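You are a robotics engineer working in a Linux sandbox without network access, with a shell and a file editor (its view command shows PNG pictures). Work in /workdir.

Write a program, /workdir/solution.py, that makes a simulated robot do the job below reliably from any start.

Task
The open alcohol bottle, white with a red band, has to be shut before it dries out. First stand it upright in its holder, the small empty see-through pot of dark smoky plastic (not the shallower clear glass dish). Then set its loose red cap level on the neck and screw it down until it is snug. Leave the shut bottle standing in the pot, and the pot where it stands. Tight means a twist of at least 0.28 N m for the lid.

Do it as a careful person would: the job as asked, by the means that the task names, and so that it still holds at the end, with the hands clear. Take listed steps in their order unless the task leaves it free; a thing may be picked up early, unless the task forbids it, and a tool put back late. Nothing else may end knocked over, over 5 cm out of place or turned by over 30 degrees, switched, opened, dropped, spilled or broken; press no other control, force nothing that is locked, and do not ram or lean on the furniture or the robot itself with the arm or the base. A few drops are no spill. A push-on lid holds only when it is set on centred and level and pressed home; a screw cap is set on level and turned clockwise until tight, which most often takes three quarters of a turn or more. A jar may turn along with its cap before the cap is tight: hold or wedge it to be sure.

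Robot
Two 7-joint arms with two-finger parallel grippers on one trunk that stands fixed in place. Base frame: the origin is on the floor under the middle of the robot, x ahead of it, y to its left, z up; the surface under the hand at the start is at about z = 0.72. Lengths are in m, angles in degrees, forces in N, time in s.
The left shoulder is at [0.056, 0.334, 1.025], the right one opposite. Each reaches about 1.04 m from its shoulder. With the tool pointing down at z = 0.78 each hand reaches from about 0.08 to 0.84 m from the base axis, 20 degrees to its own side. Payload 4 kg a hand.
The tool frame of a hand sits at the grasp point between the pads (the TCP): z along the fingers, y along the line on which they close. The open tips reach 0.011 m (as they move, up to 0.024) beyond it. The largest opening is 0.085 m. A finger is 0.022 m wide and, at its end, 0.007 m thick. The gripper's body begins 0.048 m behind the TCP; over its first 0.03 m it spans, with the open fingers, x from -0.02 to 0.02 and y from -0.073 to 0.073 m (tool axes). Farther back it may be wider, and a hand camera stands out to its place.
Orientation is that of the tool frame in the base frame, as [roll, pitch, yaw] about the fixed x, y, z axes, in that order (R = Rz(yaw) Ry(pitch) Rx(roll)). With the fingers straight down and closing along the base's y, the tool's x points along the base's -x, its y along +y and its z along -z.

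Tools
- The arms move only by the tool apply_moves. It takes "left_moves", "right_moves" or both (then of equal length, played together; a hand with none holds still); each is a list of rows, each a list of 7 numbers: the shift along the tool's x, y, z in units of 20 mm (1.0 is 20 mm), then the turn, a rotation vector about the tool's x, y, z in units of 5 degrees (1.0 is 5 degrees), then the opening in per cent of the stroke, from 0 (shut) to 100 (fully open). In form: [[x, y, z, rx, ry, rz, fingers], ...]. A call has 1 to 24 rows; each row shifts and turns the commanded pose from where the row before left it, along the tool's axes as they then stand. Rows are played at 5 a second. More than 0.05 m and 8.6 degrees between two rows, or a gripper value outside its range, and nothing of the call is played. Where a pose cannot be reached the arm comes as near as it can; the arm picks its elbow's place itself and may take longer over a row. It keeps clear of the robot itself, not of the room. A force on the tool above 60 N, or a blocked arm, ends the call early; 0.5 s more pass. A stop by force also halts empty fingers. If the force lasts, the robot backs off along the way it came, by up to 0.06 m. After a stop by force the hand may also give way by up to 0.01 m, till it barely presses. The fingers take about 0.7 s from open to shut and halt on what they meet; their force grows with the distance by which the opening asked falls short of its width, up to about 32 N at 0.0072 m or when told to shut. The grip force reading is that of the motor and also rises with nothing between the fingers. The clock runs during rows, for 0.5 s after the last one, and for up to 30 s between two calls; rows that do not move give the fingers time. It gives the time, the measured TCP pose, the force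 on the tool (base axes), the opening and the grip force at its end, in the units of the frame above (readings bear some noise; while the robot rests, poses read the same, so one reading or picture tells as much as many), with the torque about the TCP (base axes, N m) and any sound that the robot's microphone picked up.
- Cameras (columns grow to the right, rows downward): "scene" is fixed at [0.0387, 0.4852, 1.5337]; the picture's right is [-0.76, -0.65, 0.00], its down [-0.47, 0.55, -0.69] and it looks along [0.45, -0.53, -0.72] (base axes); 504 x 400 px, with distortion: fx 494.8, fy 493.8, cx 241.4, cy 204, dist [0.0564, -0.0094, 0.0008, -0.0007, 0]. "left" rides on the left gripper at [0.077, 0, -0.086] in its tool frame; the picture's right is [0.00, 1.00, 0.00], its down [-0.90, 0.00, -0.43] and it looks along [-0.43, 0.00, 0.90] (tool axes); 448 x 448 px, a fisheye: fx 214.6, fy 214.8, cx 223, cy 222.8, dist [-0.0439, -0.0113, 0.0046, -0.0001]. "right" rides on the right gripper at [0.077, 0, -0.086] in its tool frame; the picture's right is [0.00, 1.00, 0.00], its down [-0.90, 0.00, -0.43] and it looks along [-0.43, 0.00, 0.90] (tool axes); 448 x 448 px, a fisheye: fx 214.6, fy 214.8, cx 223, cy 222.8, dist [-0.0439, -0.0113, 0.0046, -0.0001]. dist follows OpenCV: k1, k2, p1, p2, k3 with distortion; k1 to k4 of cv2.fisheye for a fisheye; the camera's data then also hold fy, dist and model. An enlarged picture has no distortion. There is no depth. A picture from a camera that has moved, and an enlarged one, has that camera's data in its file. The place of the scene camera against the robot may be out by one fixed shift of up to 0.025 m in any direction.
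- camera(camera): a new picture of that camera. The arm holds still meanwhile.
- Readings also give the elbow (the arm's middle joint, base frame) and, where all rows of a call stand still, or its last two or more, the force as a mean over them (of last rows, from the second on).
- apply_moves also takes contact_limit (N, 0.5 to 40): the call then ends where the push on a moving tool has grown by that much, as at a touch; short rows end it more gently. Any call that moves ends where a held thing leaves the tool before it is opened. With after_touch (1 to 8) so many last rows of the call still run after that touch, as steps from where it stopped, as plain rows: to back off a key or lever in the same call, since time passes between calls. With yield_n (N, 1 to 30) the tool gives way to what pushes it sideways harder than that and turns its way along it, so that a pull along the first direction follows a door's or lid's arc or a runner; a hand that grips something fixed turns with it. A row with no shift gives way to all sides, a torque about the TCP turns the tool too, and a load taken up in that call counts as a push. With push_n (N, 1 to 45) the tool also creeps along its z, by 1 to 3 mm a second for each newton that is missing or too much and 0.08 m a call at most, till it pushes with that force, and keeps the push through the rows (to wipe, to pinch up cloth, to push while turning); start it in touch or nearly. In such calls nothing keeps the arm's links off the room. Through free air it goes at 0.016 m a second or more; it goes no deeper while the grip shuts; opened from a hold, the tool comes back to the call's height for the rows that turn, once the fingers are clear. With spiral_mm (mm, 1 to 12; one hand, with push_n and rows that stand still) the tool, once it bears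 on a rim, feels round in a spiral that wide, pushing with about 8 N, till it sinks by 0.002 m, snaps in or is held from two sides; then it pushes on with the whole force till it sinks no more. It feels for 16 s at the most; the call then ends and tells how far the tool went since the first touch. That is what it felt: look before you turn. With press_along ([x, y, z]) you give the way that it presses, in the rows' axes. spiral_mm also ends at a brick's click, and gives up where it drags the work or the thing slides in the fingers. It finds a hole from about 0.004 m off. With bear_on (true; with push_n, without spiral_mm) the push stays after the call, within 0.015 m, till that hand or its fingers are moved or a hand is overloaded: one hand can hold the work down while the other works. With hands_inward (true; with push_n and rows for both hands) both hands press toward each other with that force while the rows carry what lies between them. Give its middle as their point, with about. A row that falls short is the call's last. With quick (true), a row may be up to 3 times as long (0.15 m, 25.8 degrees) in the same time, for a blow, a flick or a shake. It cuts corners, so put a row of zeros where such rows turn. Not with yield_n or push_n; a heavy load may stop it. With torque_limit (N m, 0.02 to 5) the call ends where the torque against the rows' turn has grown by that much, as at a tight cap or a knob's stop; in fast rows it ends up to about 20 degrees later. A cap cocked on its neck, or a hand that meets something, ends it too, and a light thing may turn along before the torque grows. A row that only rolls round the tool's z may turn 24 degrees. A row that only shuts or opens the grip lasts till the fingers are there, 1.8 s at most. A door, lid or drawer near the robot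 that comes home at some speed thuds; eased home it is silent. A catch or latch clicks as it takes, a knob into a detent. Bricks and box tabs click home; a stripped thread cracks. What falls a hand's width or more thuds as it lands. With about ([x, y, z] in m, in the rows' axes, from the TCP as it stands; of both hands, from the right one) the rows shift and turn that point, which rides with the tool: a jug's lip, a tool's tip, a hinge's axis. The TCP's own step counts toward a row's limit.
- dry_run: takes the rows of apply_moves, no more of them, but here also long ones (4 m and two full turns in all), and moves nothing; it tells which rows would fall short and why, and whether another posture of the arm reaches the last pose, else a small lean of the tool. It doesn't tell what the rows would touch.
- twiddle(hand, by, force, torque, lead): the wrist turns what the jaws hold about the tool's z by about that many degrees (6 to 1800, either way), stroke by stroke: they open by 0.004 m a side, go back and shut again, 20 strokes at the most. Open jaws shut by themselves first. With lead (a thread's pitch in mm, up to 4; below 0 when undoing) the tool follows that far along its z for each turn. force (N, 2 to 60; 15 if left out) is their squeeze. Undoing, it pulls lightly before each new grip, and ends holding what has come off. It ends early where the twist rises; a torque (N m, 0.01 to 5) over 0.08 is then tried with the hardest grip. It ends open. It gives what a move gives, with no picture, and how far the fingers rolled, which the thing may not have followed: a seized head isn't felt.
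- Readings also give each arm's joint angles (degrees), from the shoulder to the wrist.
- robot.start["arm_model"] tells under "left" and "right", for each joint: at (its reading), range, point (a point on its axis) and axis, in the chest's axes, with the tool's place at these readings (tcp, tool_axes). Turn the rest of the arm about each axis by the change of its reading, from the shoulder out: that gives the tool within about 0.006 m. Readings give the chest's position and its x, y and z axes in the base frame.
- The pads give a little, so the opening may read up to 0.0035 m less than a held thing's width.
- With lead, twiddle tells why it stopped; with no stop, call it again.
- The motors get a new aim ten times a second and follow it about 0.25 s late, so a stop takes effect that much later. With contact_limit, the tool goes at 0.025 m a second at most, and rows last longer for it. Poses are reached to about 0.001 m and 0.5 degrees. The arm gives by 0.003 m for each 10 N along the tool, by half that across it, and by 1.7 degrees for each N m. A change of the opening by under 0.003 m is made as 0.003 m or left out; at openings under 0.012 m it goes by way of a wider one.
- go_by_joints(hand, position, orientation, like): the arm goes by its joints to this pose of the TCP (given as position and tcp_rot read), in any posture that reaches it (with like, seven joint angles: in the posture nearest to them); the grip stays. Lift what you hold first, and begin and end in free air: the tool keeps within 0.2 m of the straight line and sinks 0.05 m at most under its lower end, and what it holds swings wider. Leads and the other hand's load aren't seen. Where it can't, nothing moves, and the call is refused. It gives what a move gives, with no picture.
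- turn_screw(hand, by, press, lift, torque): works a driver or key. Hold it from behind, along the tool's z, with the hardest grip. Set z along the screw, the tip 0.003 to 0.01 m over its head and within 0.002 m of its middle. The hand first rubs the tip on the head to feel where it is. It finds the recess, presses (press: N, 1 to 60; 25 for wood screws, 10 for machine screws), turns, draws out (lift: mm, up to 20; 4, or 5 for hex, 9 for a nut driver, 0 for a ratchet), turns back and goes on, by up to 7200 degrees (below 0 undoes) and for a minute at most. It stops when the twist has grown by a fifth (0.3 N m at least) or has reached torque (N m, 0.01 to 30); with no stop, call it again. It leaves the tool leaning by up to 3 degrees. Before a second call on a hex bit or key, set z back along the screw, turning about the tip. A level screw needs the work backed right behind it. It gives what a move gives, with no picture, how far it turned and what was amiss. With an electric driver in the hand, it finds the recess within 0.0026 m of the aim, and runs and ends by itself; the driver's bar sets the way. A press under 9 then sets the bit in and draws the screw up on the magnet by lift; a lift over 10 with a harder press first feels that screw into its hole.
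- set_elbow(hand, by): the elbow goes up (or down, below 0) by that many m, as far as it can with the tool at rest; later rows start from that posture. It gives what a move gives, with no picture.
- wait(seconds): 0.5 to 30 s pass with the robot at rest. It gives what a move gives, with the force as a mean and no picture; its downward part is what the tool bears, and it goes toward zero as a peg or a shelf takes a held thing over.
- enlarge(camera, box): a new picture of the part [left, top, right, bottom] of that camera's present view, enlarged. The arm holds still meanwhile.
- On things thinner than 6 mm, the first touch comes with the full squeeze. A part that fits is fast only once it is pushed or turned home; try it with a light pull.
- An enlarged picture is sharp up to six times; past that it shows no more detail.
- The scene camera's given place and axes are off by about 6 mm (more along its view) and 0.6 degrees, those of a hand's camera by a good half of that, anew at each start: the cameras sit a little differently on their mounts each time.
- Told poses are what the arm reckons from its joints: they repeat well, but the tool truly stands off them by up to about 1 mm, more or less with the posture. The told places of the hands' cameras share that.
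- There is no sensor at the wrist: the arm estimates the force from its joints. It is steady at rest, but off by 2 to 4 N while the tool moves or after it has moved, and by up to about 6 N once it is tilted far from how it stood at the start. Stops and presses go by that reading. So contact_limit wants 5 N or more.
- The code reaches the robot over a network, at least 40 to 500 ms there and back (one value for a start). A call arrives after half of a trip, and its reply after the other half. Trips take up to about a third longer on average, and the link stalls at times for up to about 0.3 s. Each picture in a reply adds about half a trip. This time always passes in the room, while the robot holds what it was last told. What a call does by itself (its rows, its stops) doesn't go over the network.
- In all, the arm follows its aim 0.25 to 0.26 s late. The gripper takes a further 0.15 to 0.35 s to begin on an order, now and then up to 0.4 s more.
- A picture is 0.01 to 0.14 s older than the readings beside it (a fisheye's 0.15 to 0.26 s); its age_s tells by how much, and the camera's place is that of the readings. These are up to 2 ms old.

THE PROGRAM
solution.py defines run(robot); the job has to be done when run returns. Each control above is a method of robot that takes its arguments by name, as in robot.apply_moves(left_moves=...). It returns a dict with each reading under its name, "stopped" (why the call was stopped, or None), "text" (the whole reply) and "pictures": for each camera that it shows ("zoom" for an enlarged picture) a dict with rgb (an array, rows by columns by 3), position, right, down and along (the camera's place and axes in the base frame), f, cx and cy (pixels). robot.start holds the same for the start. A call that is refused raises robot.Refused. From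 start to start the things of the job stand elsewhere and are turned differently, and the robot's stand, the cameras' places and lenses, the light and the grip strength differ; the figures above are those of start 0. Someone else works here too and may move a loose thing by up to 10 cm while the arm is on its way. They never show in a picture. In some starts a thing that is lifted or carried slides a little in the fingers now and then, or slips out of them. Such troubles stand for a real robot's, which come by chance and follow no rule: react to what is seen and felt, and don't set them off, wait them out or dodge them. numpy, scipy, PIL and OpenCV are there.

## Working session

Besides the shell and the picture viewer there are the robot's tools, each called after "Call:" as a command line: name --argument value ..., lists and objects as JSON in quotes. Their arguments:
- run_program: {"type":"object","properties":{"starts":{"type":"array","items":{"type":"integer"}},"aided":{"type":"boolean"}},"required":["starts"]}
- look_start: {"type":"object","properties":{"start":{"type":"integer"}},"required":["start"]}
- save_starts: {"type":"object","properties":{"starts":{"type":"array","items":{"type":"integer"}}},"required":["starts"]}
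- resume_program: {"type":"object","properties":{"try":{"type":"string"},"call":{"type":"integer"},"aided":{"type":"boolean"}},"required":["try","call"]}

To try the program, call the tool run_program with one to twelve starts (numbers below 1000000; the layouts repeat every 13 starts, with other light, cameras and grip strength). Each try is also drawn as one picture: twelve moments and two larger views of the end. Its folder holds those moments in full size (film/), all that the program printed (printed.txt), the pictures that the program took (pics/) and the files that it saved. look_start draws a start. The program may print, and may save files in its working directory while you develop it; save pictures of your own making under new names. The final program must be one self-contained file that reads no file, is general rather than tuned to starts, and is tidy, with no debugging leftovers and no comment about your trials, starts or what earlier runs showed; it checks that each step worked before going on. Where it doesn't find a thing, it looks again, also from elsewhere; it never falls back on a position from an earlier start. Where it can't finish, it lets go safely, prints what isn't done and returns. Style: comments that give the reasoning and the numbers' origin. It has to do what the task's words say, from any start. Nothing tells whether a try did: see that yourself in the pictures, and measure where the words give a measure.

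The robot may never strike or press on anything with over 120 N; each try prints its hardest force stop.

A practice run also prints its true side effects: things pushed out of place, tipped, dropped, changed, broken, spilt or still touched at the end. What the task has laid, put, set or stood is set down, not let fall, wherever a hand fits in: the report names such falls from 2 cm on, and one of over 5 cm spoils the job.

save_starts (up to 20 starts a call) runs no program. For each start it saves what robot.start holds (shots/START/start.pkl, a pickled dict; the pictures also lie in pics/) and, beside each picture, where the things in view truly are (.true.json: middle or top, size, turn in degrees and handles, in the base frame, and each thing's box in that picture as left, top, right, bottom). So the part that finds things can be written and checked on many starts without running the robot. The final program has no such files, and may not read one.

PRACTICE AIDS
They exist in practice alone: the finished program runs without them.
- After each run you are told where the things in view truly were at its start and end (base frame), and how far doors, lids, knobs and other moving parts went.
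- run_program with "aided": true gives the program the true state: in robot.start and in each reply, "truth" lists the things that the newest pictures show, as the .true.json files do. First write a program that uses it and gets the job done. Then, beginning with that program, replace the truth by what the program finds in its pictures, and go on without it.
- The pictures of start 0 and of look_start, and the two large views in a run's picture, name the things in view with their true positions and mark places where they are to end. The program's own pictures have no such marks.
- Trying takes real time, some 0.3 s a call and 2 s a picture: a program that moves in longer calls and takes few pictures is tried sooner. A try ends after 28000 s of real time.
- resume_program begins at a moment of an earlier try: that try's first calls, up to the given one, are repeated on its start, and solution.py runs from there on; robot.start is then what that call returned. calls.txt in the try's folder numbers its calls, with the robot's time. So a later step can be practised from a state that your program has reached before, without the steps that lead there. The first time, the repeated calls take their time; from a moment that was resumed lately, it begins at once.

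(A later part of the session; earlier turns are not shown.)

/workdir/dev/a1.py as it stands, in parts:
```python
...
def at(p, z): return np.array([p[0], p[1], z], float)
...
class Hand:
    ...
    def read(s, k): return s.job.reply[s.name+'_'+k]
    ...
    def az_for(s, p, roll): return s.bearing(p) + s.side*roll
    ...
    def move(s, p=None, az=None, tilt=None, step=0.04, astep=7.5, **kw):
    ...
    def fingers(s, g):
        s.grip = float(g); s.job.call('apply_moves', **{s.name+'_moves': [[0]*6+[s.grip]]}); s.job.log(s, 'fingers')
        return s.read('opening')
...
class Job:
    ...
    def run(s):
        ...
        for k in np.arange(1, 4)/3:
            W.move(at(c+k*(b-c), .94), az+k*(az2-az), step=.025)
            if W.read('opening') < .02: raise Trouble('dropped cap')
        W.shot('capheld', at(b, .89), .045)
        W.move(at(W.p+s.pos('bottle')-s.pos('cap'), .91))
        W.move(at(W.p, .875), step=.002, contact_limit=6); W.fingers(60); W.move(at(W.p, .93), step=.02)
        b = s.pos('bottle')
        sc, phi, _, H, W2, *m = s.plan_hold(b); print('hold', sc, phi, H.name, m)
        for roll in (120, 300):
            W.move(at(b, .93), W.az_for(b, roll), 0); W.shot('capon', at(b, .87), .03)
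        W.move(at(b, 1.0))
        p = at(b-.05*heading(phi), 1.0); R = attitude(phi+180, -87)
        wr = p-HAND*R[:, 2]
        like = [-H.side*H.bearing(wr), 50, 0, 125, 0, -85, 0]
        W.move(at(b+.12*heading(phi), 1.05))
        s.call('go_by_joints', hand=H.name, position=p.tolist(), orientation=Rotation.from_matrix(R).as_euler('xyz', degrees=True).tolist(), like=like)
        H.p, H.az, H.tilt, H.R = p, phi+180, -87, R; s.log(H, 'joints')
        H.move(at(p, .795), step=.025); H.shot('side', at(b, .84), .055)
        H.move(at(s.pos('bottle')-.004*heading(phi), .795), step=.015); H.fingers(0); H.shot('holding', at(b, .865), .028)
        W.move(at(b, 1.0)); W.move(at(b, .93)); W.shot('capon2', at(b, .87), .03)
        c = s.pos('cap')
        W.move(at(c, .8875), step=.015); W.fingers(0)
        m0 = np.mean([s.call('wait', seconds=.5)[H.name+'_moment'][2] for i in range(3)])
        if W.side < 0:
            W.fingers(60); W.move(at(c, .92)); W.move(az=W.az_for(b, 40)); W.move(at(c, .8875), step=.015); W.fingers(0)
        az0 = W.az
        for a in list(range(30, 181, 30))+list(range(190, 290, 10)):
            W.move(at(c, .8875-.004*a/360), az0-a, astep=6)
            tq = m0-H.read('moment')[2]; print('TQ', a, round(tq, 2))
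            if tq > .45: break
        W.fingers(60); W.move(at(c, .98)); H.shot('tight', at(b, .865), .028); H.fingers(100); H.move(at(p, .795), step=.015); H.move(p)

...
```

```bash
cd /workdir; cut -c1-330 runs/009_start2/printed.txt | sed 's/water.*//'
```

```text
hold 0.04 65 right [np.float64(0.06331401871777922), np.float64(0.13975772362990868), np.float64(0.16775543231944098)]
   4.2 r move az -129 t 0 err 1.5 0.1 [0.3595, -0.5808, 1.0488] F [-0.4, 0.5, 1.1] op 0.0852 0.1 q [-82, 20, -58, 91, 17, 78, 73] el 1.42   | bottle [0.475, -0.216, 0.794] y-35 t0 cap [0.47, -0.07, 0.728] y90 t0 pot [0.452, 0.279, 0.745] y126 t0 
   6.2 l move az 52 t 0 err 0.4 0.4 [0.4993, 0.3394, 0.9798] F [-1.1, -1.2, 0.9] op 0.0852 0.1 q [-21, 24, -28, 92, 12, 67, 118] el 1.41   | bottle [0.475, -0.216, 0.794] y-35 t0 cap [0.47, -0.07, 0.728] y90 t0 pot [0.452, 0.279, 0.745] y126 t0 
   7.2 l move az 52 t 0 err 0.9 0.2 [0.4998, 0.3391, 0.9293] F [-0.9, 1.6, 2.1] op 0.0852 0.0 q [-20, 27, -27, 97, 14, 59, 117] el 1.40   | bottle [0.475, -0.216, 0.794] y-35 t0 cap [0.47, -0.07, 0.728] y90 t0 pot [0.452, 0.279, 0.745] y126 t0 
   8.3 l move az 52 t 0 err 0.4 0.1 [0.4998, 0.3394, 0.9802] F [-1.4, 1.1, 1.4] op 0.0852 0.0 q [-21, 24, -28, 92, 12, 67, 118] el 1.41   | bottle [0.475, -0.216, 0.794] y-35 t0 cap [0.47, -0.07, 0.728] y90 t0 pot [0.452, 0.279, 0.745] y126 t0 
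  13.6 l move az 232 t 0 err 0.5 0.1 [0.4042, 0.2183, 0.9296] F [0.2, 1.9, 2.6] op 0.0852 0.0 q [22, 15, 5, 112, -2, 53, -68] el 1.43   | bottle [0.475, -0.216, 0.794] y-35 t0 cap [0.47, -0.07, 0.728] y90 t0 pot [0.452, 0.279, 0.745] y126 t0 
bottle plan (0.026699999999999998, 15, np.float64(-23.013816501473897), np.float64(51.86989764584402), [(0.029699999999999997, np.float64(-23.013816501473897), 0.03, 0.025), (0.03, np.float64(51.86989764584402), 0.03, 0.025)])
  14.8 l move az 232 t 0 err 0.6 0.1 [0.4043, 0.2182, 0.9795] F [-1.9, 0.0, 0.8] op 0.0852 0.0 q [22, 11, 5, 107, -1, 62, -68] el 1.44   | bottle [0.475, -0.216, 0.794] y-35 t0 cap [0.47, -0.07, 0.728] y90 t0 pot [0.452, 0.279, 0.745] y126 t0 
  22.9 l move az -23 t 15 err 1.3 0.3 [0.4752, -0.2168, 0.979] F [1.2, 0.6, -0.2] op 0.0852 0.0 q [42, 52, -43, 48, 44, 79, 130] el 1.28   | bottle [0.475, -0.216, 0.794] y-35 t0 cap [0.47, -0.07, 0.728] y90 t0 pot [0.452, 0.279, 0.745] y126 t0 
  23.8 l move az -23 t 15 err 0.6 0.3 [0.4751, -0.2161, 0.9094] F [0.6, 1.7, 0.1] op 0.0852 0.1 q [40, 55, -42, 57, 47, 70, 124] el 1.27   | bottle [0.475, -0.216, 0.794] y-35 t0 cap [0.47, -0.07, 0.728] y90 t0 pot [0.452, 0.279, 0.745] y126 t0 
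  25.7 l move az -23 t 15 err 0.9 0.3 [0.4746, -0.2162, 0.8242] F [-1.4, -0.1, 2.6] op 0.0852 0.0 q [40, 60, -39, 63, 50, 60, 119] el 1.24   | bottle [0.475, -0.216, 0.794] y-35 t0 cap [0.47, -0.07, 0.728] y90 t0 pot [0.452, 0.279, 0.745] y126 t0 
  27.6 l fingers [0.4744, -0.2162, 0.8243] F [-1.4, 0.2, 2.4] op 0.0492 32.2 q [40, 60, -39, 63, 50, 60, 119] el 1.24   | bottle [0.475, -0.216, 0.794] y-35 t0 cap [0.47, -0.07, 0.728] y90 t0 pot [0.452, 0.279, 0.745] y126 t0 
  28.7 l move az -23 t 15 err 1.5 0.3 [0.4751, -0.2161, 0.8285] F [-0.6, -0.2, -0.5] op 0.0492 32.0 q [40, 60, -39, 63, 50, 61, 120] el 1.24   | bottle [0.475, -0.216, 0.798] y-35 t0 cap [0.47, -0.07, 0.728] y90 t0 pot [0.452, 0.279, 0.745] y126 t0 
  30.2 l move az -23 t 15 err 0.8 0.2 [0.4746, -0.2156, 0.8895] F [1.0, -0.8, -1.3] op 0.0492 32.1 q [40, 56, -41, 59, 47, 67, 123] el 1.26   | bottle [0.475, -0.216, 0.859] y-35 t0 cap [0.47, -0.07, 0.728] y90 t0 pot [0.452, 0.279, 0.745] y126 t0 
  32.3 l move az -8 t 15 err 1.2 0.3 [0.4704, -0.118, 0.8894] F [0.0, 0.0, 0.0] op 0.0492 32.2 q [33, 47, -38, 78, 45, 60, 107] el 1.32   | bottle [0.471, -0.118, 0.859] y-20 t0 cap [0.47, -0.07, 0.728] y90 t0 pot [0.452, 0.279, 0.745] y126 t0 
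  34.4 l move az 7 t 15 err 1.1 0.2 [0.4653, -0.0177, 0.8891] F [0.1, -0.9, -1.3] op 0.0492 32.6 q [26, 39, -36, 92, 44, 55, 93] el 1.36   | bottle [0.466, -0.017, 0.859] y-5 t0 cap [0.47, -0.07, 0.728] y90 t0 pot [0.452, 0.279, 0.745] y126 t0 
  35.7 l move az 22 t 15 err 0.7 0.3 [0.4614, 0.0815, 0.8895] F [0.7, 0.6, -1.9] op 0.0492 31.7 q [18, 32, -33, 103, 41, 51, 86] el 1.38   | bottle [0.462, 0.082, 0.859] y10 t0 cap [0.47, -0.07, 0.728] y90 t0 pot [0.452, 0.279, 0.745] y126 t0 
  37.1 l move az 37 t 15 err 1.3 0.2 [0.456, 0.18, 0.8889] F [1.9, 1.6, -0.7] op 0.0492 32.1 q [9, 26, -29, 111, 38, 47, 81] el 1.40   | bottle [0.456, 0.18, 0.859] y25 t0 cap [0.47, -0.07, 0.728] y90 t0 pot [0.452, 0.279, 0.745] y126 t0 
  38.5 l move az 52 t 15 err 0.6 0.0 [0.4519, 0.279, 0.8894] F [-0.5, 0.6, 0.4] op 0.0492 32.1 q [-1, 23, -25, 116, 35, 44, 80] el 1.41   | bottle [0.452, 0.28, 0.859] y40 t0 cap [0.47, -0.07, 0.728] y90 t0 pot [0.452, 0.279, 0.745] y126 t0 
  39.5 l move az 52 t 15 err 1.5 0.2 [0.4511, 0.2775, 0.8839] F [-0.3, 1.3, 0.3] op 0.0492 31.7 q [0, 23, -24, 116, 36, 44, 79] el 1.41   | bottle [0.451, 0.278, 0.854] y40 t0 cap [0.47, -0.07, 0.728] y90 t0 pot [0.452, 0.279, 0.745] y126 t0 
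  42.8 l move az 52 t 15 err 0.5 0.2 [0.4516, 0.2783, 0.828] F [-1.9, 0.2, 1.6] op 0.0492 31.5 q [4, 30, -19, 120, 44, 35, 70] el 1.39 stopped in row 14 (left hand): the force on the tool changed by as much as was asked; the commanded pose now lies on the row's line, as far along as the tool got  | bottle [0.452, 0.279, 0.798] y
  43.9 l fingers [0.4516, 0.2783, 0.828] F [-1.7, -0.1, 1.1] op 0.0852 0.2 q [4, 30, -19, 120, 44, 35, 70] el 1.39   | bottle [0.452, 0.279, 0.798] y39 t0 cap [0.47, -0.07, 0.728] y90 t0 pot [0.452, 0.279, 0.745] y126 t0 
  45.4 l move az 52 t 15 err 0.9 0.1 [0.4513, 0.2782, 0.9206] F [-0.5, 0.5, 0.4] op 0.0852 0.1 q [-3, 20, -27, 113, 31, 50, 85] el 1.42   | bottle [0.452, 0.279, 0.798] y39 t0 cap [0.47, -0.07, 0.728] y90 t0 pot [0.452, 0.279, 0.745] y126 t0 
cap plan (0.03, 0, np.float64(15.351503439873348), np.float64(51.86989764584402), [(0.03, np.float64(15.351503439873348), 0.03, 0.025), (0.03, np.float64(51.86989764584402), 0.03, 0.025)])
  46.7 l move az 52 t 15 err 1.1 0.1 [0.452, 0.2782, 0.9811] F [0.4, -0.9, 0.6] op 0.0513 0.0 q [-5, 14, -29, 107, 25, 59, 92] el 1.43   | bottle [0.452, 0.279, 0.798] y39 t0 cap [0.47, -0.07, 0.728] y90 t0 pot [0.452, 0.279, 0.745] y126 t0 
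  49.8 l move az 15 t 0 err 1.6 0.2 [0.4705, -0.0695, 0.9814] F [0.3, -0.8, 0.6] op 0.0513 0.0 q [27, 44, -39, 61, 27, 83, 104] el 1.33   | bottle [0.452, 0.279, 0.798] y39 t0 cap [0.47, -0.07, 0.728] y90 t0 pot [0.452, 0.279, 0.745] y126 t0 
  51.4 l move az 15 t 0 err 1.3 0.0 [0.47, -0.0698, 0.8013] F [-0.8, 0.8, 0.3] op 0.0513 0.0 q [27, 55, -35, 76, 33, 59, 98] el 1.27   | bottle [0.452, 0.279, 0.798] y39 t0 cap [0.47, -0.07, 0.728] y90 t0 pot [0.452, 0.279, 0.745] y126 t0 
  53.3 l move az 15 t 0 err 1.1 0.1 [0.4696, -0.069, 0.7464] F [-1.2, 1.4, 0.7] op 0.0513 0.0 q [28, 59, -32, 78, 35, 53, 96] el 1.24   | bottle [0.452, 0.279, 0.798] y39 t0 cap [0.47, -0.07, 0.728] y90 t0 pot [0.452, 0.279, 0.745] y126 t0 
  55.0 l fingers [0.4698, -0.0689, 0.747] F [-0.5, 1.5, 0.9] op 0.0291 32.9 q [28, 59, -32, 78, 35, 53, 96] el 1.24   | bottle [0.452, 0.279, 0.798] y39 t0 cap [0.47, -0.069, 0.728] y90 t0 pot [0.452, 0.279, 0.745] y126 t0 
  56.4 l move az 15 t 0 err 0.5 0.0 [0.4699, -0.0698, 0.7564] F [-1.0, 0.3, 1.0] op 0.0291 32.8 q [28, 58, -33, 77, 35, 54, 96] el 1.25   | bottle [0.452, 0.279, 0.798] y39 t0 cap [0.47, -0.07, 0.738] y90 t0 pot [0.452, 0.279, 0.745] y126 t0 
  58.3 l move az 15 t 0 err 0.9 0.1 [0.4692, -0.0696, 0.8001] F [-0.2, -1.2, 1.0] op 0.0291 32.8 q [27, 55, -34, 76, 33, 59, 98] el 1.27   | bottle [0.452, 0.279, 0.798] y39 t0 cap [0.469, -0.069, 0.781] y90 t0 pot [0.452, 0.279, 0.745] y126 t0 
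  60.0 l move az 15 t 0 err 1.5 0.1 [0.4696, -0.0689, 0.9409] F [0.3, 0.4, 0.6] op 0.0291 32.5 q [26, 46, -38, 66, 27, 77, 103] el 1.32   | bottle [0.452, 0.279, 0.798] y39 t0 cap [0.47, -0.069, 0.922] y90 t0 pot [0.452, 0.279, 0.745] y126 t0 
  61.6 l move az 28 t 0 err 0.8 0.3 [0.4632, 0.0464, 0.9401] F [-0.2, -0.2, 0.4] op 0.0291 33.2 q [12, 36, -38, 85, 23, 67, 99] el 1.37   | bottle [0.452, 0.279, 0.798] y39 t0 cap [0.463, 0.047, 0.921] y102 t0 pot [0.452, 0.279, 0.745] y126 t0 
  63.3 l move az 40 t 0 err 0.6 0.1 [0.4579, 0.1633, 0.94] F [-1.4, -0.7, 1.3] op 0.0291 32.2 q [-3, 28, -37, 98, 18, 61, 100] el 1.40   | bottle [0.452, 0.279, 0.798] y39 t0 cap [0.458, 0.163, 0.921] y114 t0 pot [0.452, 0.279, 0.745] y126 t0 
  64.8 l move az 52 t 0 err 0.7 0.3 [0.4514, 0.2791, 0.9404] F [-0.1, 1.2, 0.2] op 0.0291 32.5 q [-18, 22, -34, 104, 14, 58, 107] el 1.42   | bottle [0.452, 0.279, 0.798] y39 t0 cap [0.452, 0.279, 0.921] y126 t0 pot [0.452, 0.279, 0.745] y126 t0 
  65.7 l move az 52 t 0 err 0.7 0.3 [0.4514, 0.2781, 0.9103] F [-0.3, 1.8, 1.1] op 0.0291 32.8 q [-17, 25, -33, 107, 17, 53, 104] el 1.41   | bottle [0.452, 0.279, 0.798] y39 t0 cap [0.451, 0.278, 0.891] y126 t0 pot [0.452, 0.279, 0.745] y126 t0 
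  68.8 l move az 52 t 0 err 0.3 0.3 [0.4517, 0.278, 0.8893] F [-1.0, 0.4, 0.2] op 0.0291 33.6 q [-16, 27, -32, 109, 18, 49, 103] el 1.40 stopped in row 13 (left hand): the force on the tool changed by as much as was asked; the commanded pose now lies on the row's line, as far along as the tool got  | bottle [0.452, 0.278, 0.798]
  70.0 l fingers [0.4517, 0.278, 0.8893] F [-1.0, 0.4, -0.1] op 0.0513 0.1 q [-16, 27, -32, 109, 18, 49, 103] el 1.40   | bottle [0.452, 0.278, 0.798] y39 t0 cap [0.452, 0.278, 0.87] y126 t0 pot [0.452, 0.279, 0.745] y126 t0 
  71.1 l move az 52 t 0 err 0.9 0.3 [0.4513, 0.2782, 0.9305] F [-0.6, 1.0, 0.6] op 0.0513 0.1 q [-18, 23, -34, 105, 15, 56, 106] el 1.41   | bottle [0.452, 0.278, 0.798] y39 t0 cap [0.452, 0.278, 0.87] y126 t0 pot [0.452, 0.279, 0.745] y126 t0 
hold 0.04 65 right [np.float64(0.062902713779467), np.float64(0.139308489639414), np.float64(0.1677307303475232)]
  73.3 l move az 112 t 0 err 0.2 0.4 [0.4519, 0.2781, 0.9302] F [-0.4, 0.6, 0.7] op 0.0513 0.0 q [-7, 21, -20, 106, 8, 55, 52] el 1.42   | bottle [0.452, 0.278, 0.798] y39 t0 cap [0.452, 0.278, 0.87] y126 t0 pot [0.452, 0.279, 0.745] y126 t0 
  78.8 l move az 292 t 0 err 0.6 0.3 [0.4514, 0.278, 0.93] F [-1.0, 2.0, 0.9] op 0.0513 0.1 q [23, 20, 20, 107, -8, 55, -111] el 1.42   | bottle [0.452, 0.278, 0.798] y39 t0 cap [0.452, 0.278, 0.87] y126 t0 pot [0.452, 0.279, 0.745] y126 t0 
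  79.9 l move az 292 t 0 err 0.9 0.4 [0.4515, 0.2785, 1.0005] F [0.0, 0.4, 0.4] op 0.0513 0.0 q [24, 14, 21, 99, -6, 67, -113] el 1.43   | bottle [0.452, 0.278, 0.798] y39 t0 cap [0.452, 0.278, 0.87] y126 t0 pot [0.452, 0.279, 0.745] y126 t0 
  81.2 l move az 292 t 0 err 0.7 0.2 [0.5026, 0.3874, 1.0497] F [0.9, 0.9, 0.2] op 0.0513 0.1 q [10, 20, 25, 83, -9, 79, -96] el 1.42   | bottle [0.452, 0.278, 0.798] y39 t0 cap [0.452, 0.278, 0.87] y126 t0 pot [0.452, 0.279, 0.745] y126 t0 
  89.5 r joints [0.4314, 0.2326, 0.9999] F [-1.2, 1.4, -1.4] op 0.0852 0.2 q [40, 46, -14, 121, 16, -71, 6] el 1.32   | bottle [0.452, 0.278, 0.798] y39 t0 cap [0.452, 0.278, 0.87] y126 t0 pot [0.452, 0.279, 0.745] y126 t0 
  91.8 r move az 245 t -87 err 0.6 0.2 [0.4307, 0.2333, 0.7949] F [-0.4, -1.4, 0.2] op 0.0852 0.1 q [42, 78, -10, 110, 20, -91, 12] el 1.12   | bottle [0.452, 0.278, 0.798] y39 t0 cap [0.452, 0.278, 0.87] y126 t0 pot [0.452, 0.279, 0.745] y126 t0 
  93.3 r move az 245 t -87 err 1.2 0.2 [0.45, 0.2747, 0.7961] F [-1.5, -0.6, 0.4] op 0.0852 0.0 q [43, 77, -11, 102, 18, -83, 10] el 1.12   | bottle [0.452, 0.278, 0.798] y39 t0 cap [0.452, 0.278, 0.87] y126 t0 pot [0.452, 0.279, 0.745] y126 t0 
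  95.2 r fingers [0.4505, 0.2746, 0.7961] F [-2.1, 1.4, -1.3] op 0.0495 32.0 q [43, 77, -11, 102, 19, -83, 10] el 1.12   | bottle [0.452, 0.278, 0.798] y39 t0 cap [0.452, 0.278, 0.871] y127 t0 pot [0.452, 0.279, 0.745] y126 t0 
  96.7 l move az 292 t 0 err 0.9 0.3 [0.4513, 0.2775, 0.9996] F [0.5, 0.4, 0.8] op 0.0513 0.1 q [24, 14, 21, 99, -6, 67, -113] el 1.43   | bottle [0.452, 0.278, 0.798] y39 t0 cap [0.452, 0.278, 0.871] y127 t0 pot [0.452, 0.279, 0.745] y126 t0 
  97.7 l move az 292 t 0 err 0.3 0.1 [0.4521, 0.2783, 0.9299] F [-1.0, -0.8, 0.1] op 0.0513 0.1 q [23, 20, 20, 107, -8, 55, -110] el 1.42   | bottle [0.452, 0.278, 0.798] y39 t0 cap [0.452, 0.278, 0.871] y127 t0 pot [0.452, 0.279, 0.745] y126 t0 
  99.0 l move az 292 t 0 err 0.4 0.1 [0.452, 0.2783, 0.8872] F [0.2, 0.1, 1.9] op 0.0513 0.2 q [22, 24, 19, 110, -10, 48, -108] el 1.41   | bottle [0.452, 0.278, 0.798] y39 t0 cap [0.452, 0.278, 0.871] y127 t0 pot [0.452, 0.279, 0.745] y126 t0 
 100.8 l fingers [0.452, 0.2783, 0.8875] F [0.9, 0.5, 2.0] op 0.0297 32.8 q [22, 24, 19, 110, -10, 48, -108] el 1.41   | bottle [0.452, 0.278, 0.798] y39 t0 cap [0.452, 0.278, 0.871] y127 t0 pot [0.452, 0.279, 0.745] y126 t0 
 105.5 l move az 262 t 0 err 0.5 0.1 [0.4524, 0.2783, 0.8872] F [-0.2, 2.0, 1.4] op 0.0297 32.4 q [16, 23, 12, 110, -6, 47, -83] el 1.41   | bottle [0.452, 0.278, 0.798] y39 t0 cap [0.452, 0.278, 0.87] y97 t0 pot [0.452, 0.279, 0.745] y126 t0 
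TQ 30 0.11
 107.0 l move az 232 t 0 err 0.5 0.1 [0.4525, 0.278, 0.8868] F [0.2, 0.8, 3.6] op 0.0297 32.8 q [11, 23, 5, 110, -2, 47, -57] el 1.41   | bottle [0.452, 0.278, 0.798] y39 t0 cap [0.452, 0.278, 0.87] y67 t0 pot [0.452, 0.279, 0.745] y126 t0 
TQ 60 -0.31
 108.6 l move az 202 t 0 err 0.3 0.3 [0.452, 0.2777, 0.8865] F [1.9, 0.7, 3.4] op 0.0297 32.8 q [5, 23, -3, 110, 2, 46, -31] el 1.41   | bottle [0.452, 0.278, 0.798] y39 t0 cap [0.451, 0.278, 0.87] y36 t0 pot [0.452, 0.279, 0.745] y126 t0 
TQ 90 -0.31
 110.1 l move az 172 t 0 err 0.6 0.2 [0.4525, 0.2777, 0.8861] F [0.5, 0.9, 3.7] op 0.0297 32.6 q [0, 24, -10, 110, 6, 47, -5] el 1.41   | bottle [0.452, 0.278, 0.798] y39 t0 cap [0.452, 0.278, 0.869] y7 t0 pot [0.452, 0.279, 0.745] y126 t0 
TQ 120 -0.22
 111.7 l move az 142 t 0 err 0.1 0.3 [0.4521, 0.2781, 0.8858] F [1.2, -0.9, 3.5] op 0.0297 32.7 q [-6, 25, -18, 110, 10, 47, 21] el 1.41   | bottle [0.452, 0.278, 0.798] y39 t0 cap [0.452, 0.279, 0.869] y-23 t0 pot [0.452, 0.279, 0.745] y126 t0 
TQ 150 -0.24
 113.2 l move az 112 t 0 err 0.2 0.5 [0.4518, 0.2781, 0.8855] F [0.1, -0.3, 4.3] op 0.0297 32.3 q [-12, 26, -26, 110, 15, 48, 46] el 1.41   | bottle [0.452, 0.278, 0.798] y39 t0 cap [0.452, 0.279, 0.869] y-53 t0 pot [0.452, 0.279, 0.745] y126 t0 
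TQ 180 -0.21
 114.2 l move az 102 t 0 err 0.4 0.3 [0.4518, 0.2777, 0.8853] F [1.9, 0.5, 3.6] op 0.0297 32.9 q [-13, 26, -28, 110, 16, 48, 55] el 1.40   | bottle [0.452, 0.278, 0.798] y39 t0 cap [0.452, 0.278, 0.868] y-64 t0 pot [0.452, 0.279, 0.745] y126 t0 
TQ 190 -0.17
 115.1 l move az 92 t 0 err 0.2 0.2 [0.4521, 0.278, 0.8854] F [0.4, -0.9, 4.9] op 0.0297 32.7 q [-15, 27, -31, 109, 18, 48, 63] el 1.40   | bottle [0.452, 0.278, 0.798] y39 t0 cap [0.452, 0.279, 0.868] y-74 t0 pot [0.452, 0.279, 0.745] y126 t0 
TQ 200 -0.26
 116.1 l move az 82 t 0 err 0.2 0.2 [0.452, 0.2779, 0.8853] F [1.8, 0.3, 6.9] op 0.0297 32.7 q [-18, 28, -35, 109, 21, 49, 70] el 1.40   | bottle [0.452, 0.278, 0.798] y39 t0 cap [0.452, 0.278, 0.868] y-83 t0 pot [0.452, 0.279, 0.745] y126 t0 
TQ 210 -0.17
 117.0 l move az 72 t 0 err 0.2 0.2 [0.4519, 0.278, 0.8852] F [1.2, -1.2, 6.5] op 0.0297 32.6 q [-20, 29, -38, 109, 23, 50, 79] el 1.40   | bottle [0.452, 0.278, 0.798] y39 t0 cap [0.452, 0.279, 0.868] y-93 t0 pot [0.452, 0.279, 0.745] y126 t0 
TQ 220 -0.17
 118.0 l move az 62 t 0 err 0.2 0.4 [0.4519, 0.2779, 0.8851] F [1.7, -2.0, 5.3] op 0.0297 32.9 q [-22, 29, -40, 109, 24, 50, 87] el 1.39   | bottle [0.452, 0.278, 0.798] y39 t0 cap [0.452, 0.278, 0.868] y-104 t0 pot [0.452, 0.279, 0.745] y126 t0 
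TQ 230 -0.16
 118.9 l move az 52 t 0 err 0.3 0.1 [0.452, 0.2777, 0.8849] F [0.6, -0.3, 5.0] op 0.0297 32.9 q [-23, 30, -43, 109, 26, 51, 95] el 1.39   | bottle [0.452, 0.278, 0.798] y39 t0 cap [0.452, 0.278, 0.868] y-113 t0 pot [0.452, 0.279, 0.745] y126 t0 
TQ 240 -0.17
 119.9 l move az 42 t 0 err 0.4 0.3 [0.4517, 0.2778, 0.8847] F [0.8, -0.1, 5.2] op 0.0297 32.9 q [-25, 31, -46, 109, 28, 52, 103] el 1.39   | bottle [0.452, 0.278, 0.798] y39 t0 cap [0.452, 0.278, 0.868] y-123 t0 pot [0.452, 0.279, 0.745] y126 t0 
TQ 250 -0.01
 120.8 l move az 32 t 0 err 0.4 0.5 [0.4517, 0.2778, 0.8846] F [0.6, 0.4, 7.1] op 0.0297 32.6 q [-26, 32, -48, 109, 30, 52, 111] el 1.38   | bottle [0.452, 0.278, 0.798] y38 t0 cap [0.452, 0.278, 0.868] y-133 t0 pot [0.452, 0.279, 0.745] y126 t0 
TQ 260 0.32
 121.8 l move az 22 t 0 err 0.3 1.0 [0.4518, 0.2778, 0.8845] F [-0.3, -1.3, 5.7] op 0.0297 33.2 q [-28, 33, -51, 109, 32, 53, 118] el 1.38   | bottle [0.452, 0.278, 0.798] y38 t0 cap [0.452, 0.278, 0.868] y-142 t0 pot [0.452, 0.279, 0.745] y126 t0 
TQ 270 0.43
 122.7 l move az 12 t 0 err 0.6 0.9 [0.4525, 0.2781, 0.8841] F [0.1, 0.9, 5.8] op 0.0291 32.9 q [-29, 34, -54, 109, 34, 54, 127] el 1.38   | bottle [0.452, 0.278, 0.798] y38 t0 cap [0.452, 0.278, 0.867] y-145 t0 pot [0.452, 0.279, 0.745] y126 t0 
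TQ 280 0.39
 124.3 l fingers [0.4523, 0.2783, 0.8841] F [-0.8, 0.8, -0.2] op 0.0513 0.1 q [-29, 34, -54, 109, 34, 54, 127] el 1.38   | bottle [0.452, 0.278, 0.798] y39 t0 cap [0.452, 0.278, 0.868] y-143 t0 pot [0.452, 0.279, 0.745] y126 t0 
 125.4 l move az 12 t 0 err 2.0 0.2 [0.4512, 0.2782, 0.9782] F [0.1, 0.7, -0.3] op 0.0513 0.0 q [-35, 27, -61, 100, 25, 68, 135] el 1.40   | bottle [0.452, 0.278, 0.798] y39 t0 cap [0.452, 0.278, 0.868] y-143 t0 pot [0.452, 0.279, 0.745] y126 t0 
 127.1 r fingers [0.4505, 0.2745, 0.7961] F [-1.9, 0.1, 0.2] op 0.0852 0.1 q [43, 77, -11, 102, 19, -83, 10] el 1.12   | bottle [0.452, 0.278, 0.798] y39 t0 cap [0.452, 0.278, 0.867] y-143 t0 pot [0.452, 0.279, 0.745] y126 t0 
 128.5 r move az 245 t -87 err 0.4 0.1 [0.4306, 0.2327, 0.7953] F [-1.8, 1.3, -0.1] op 0.0852 0.0 q [42, 77, -10, 110, 20, -90, 12] el 1.12   | bottle [0.452, 0.278, 0.798] y39 t0 cap [0.452, 0.278, 0.867] y-143 t0 pot [0.452, 0.279, 0.745] y126 t0 
 130.2 r move az 245 t -87 err 0.3 0.1 [0.431, 0.2326, 1.0002] F [-0.8, -0.8, -0.1] op 0.0852 0.1 q [39, 46, -14, 121, 16, -71, 6] el 1.32   | bottle [0.452, 0.278, 0.798] y39 t0 cap [0.452, 0.278, 0.867] y-143 t0 pot [0.452, 0.279, 0.745] y126 t0 
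```

```bash
cd /workdir; df -h . | tail -1; python3 - <<'E'
s=open('dev/a1.py').read()
s=s.replace("list(range(30, 181, 30))+list(range(190, 290, 10))","list(range(30, 211, 30))+list(range(220, 300, 5))")
s=s.replace("""tq = m0-H.read('moment')[2]; print('TQ', a, round(tq, 2))
            if tq > .45: break""","""print('TQ', a, H.read('moment')[2], W.read('moment')[2], s.T['cap']['yaw'], s.T['bottle']['yaw'], W.read('tcp_rot')[2])""")
s=s.replace("W.fingers(60); W.move(at(c, .98));","W.fingers(60); print('TQ', 0, H.read('moment')[2], W.read('moment')[2], s.T['cap']['yaw'], s.T['bottle']['yaw'], W.read('tcp_rot')[2]); W.move(at(c, .98));")
s=s.replace("for roll in (120, 300):","for roll in (140, 320):").replace("W.az_for(b, 40))","W.az_for(b, 30))")
s+='''
_run = run
def run(robot):
    import sys
    class F:
        def write(s, t): f.write(t)
        def flush(s): f.flush()
    f = open('log.txt', 'w'); o = sys.stdout; sys.stdout = F()
    try: _run(robot)
    finally:
        sys.stdout = o; f.close()
        print(''.join(l[:200] for l in open('log.txt') if l.startswith(('MOVED', 'TROUBLE'))))
'''
open('dev/a1.py','w').write(s)
E
cp dev/a1.py solution.py
```

```text
/dev/vda        252G  1.6G   80G   2% /
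```

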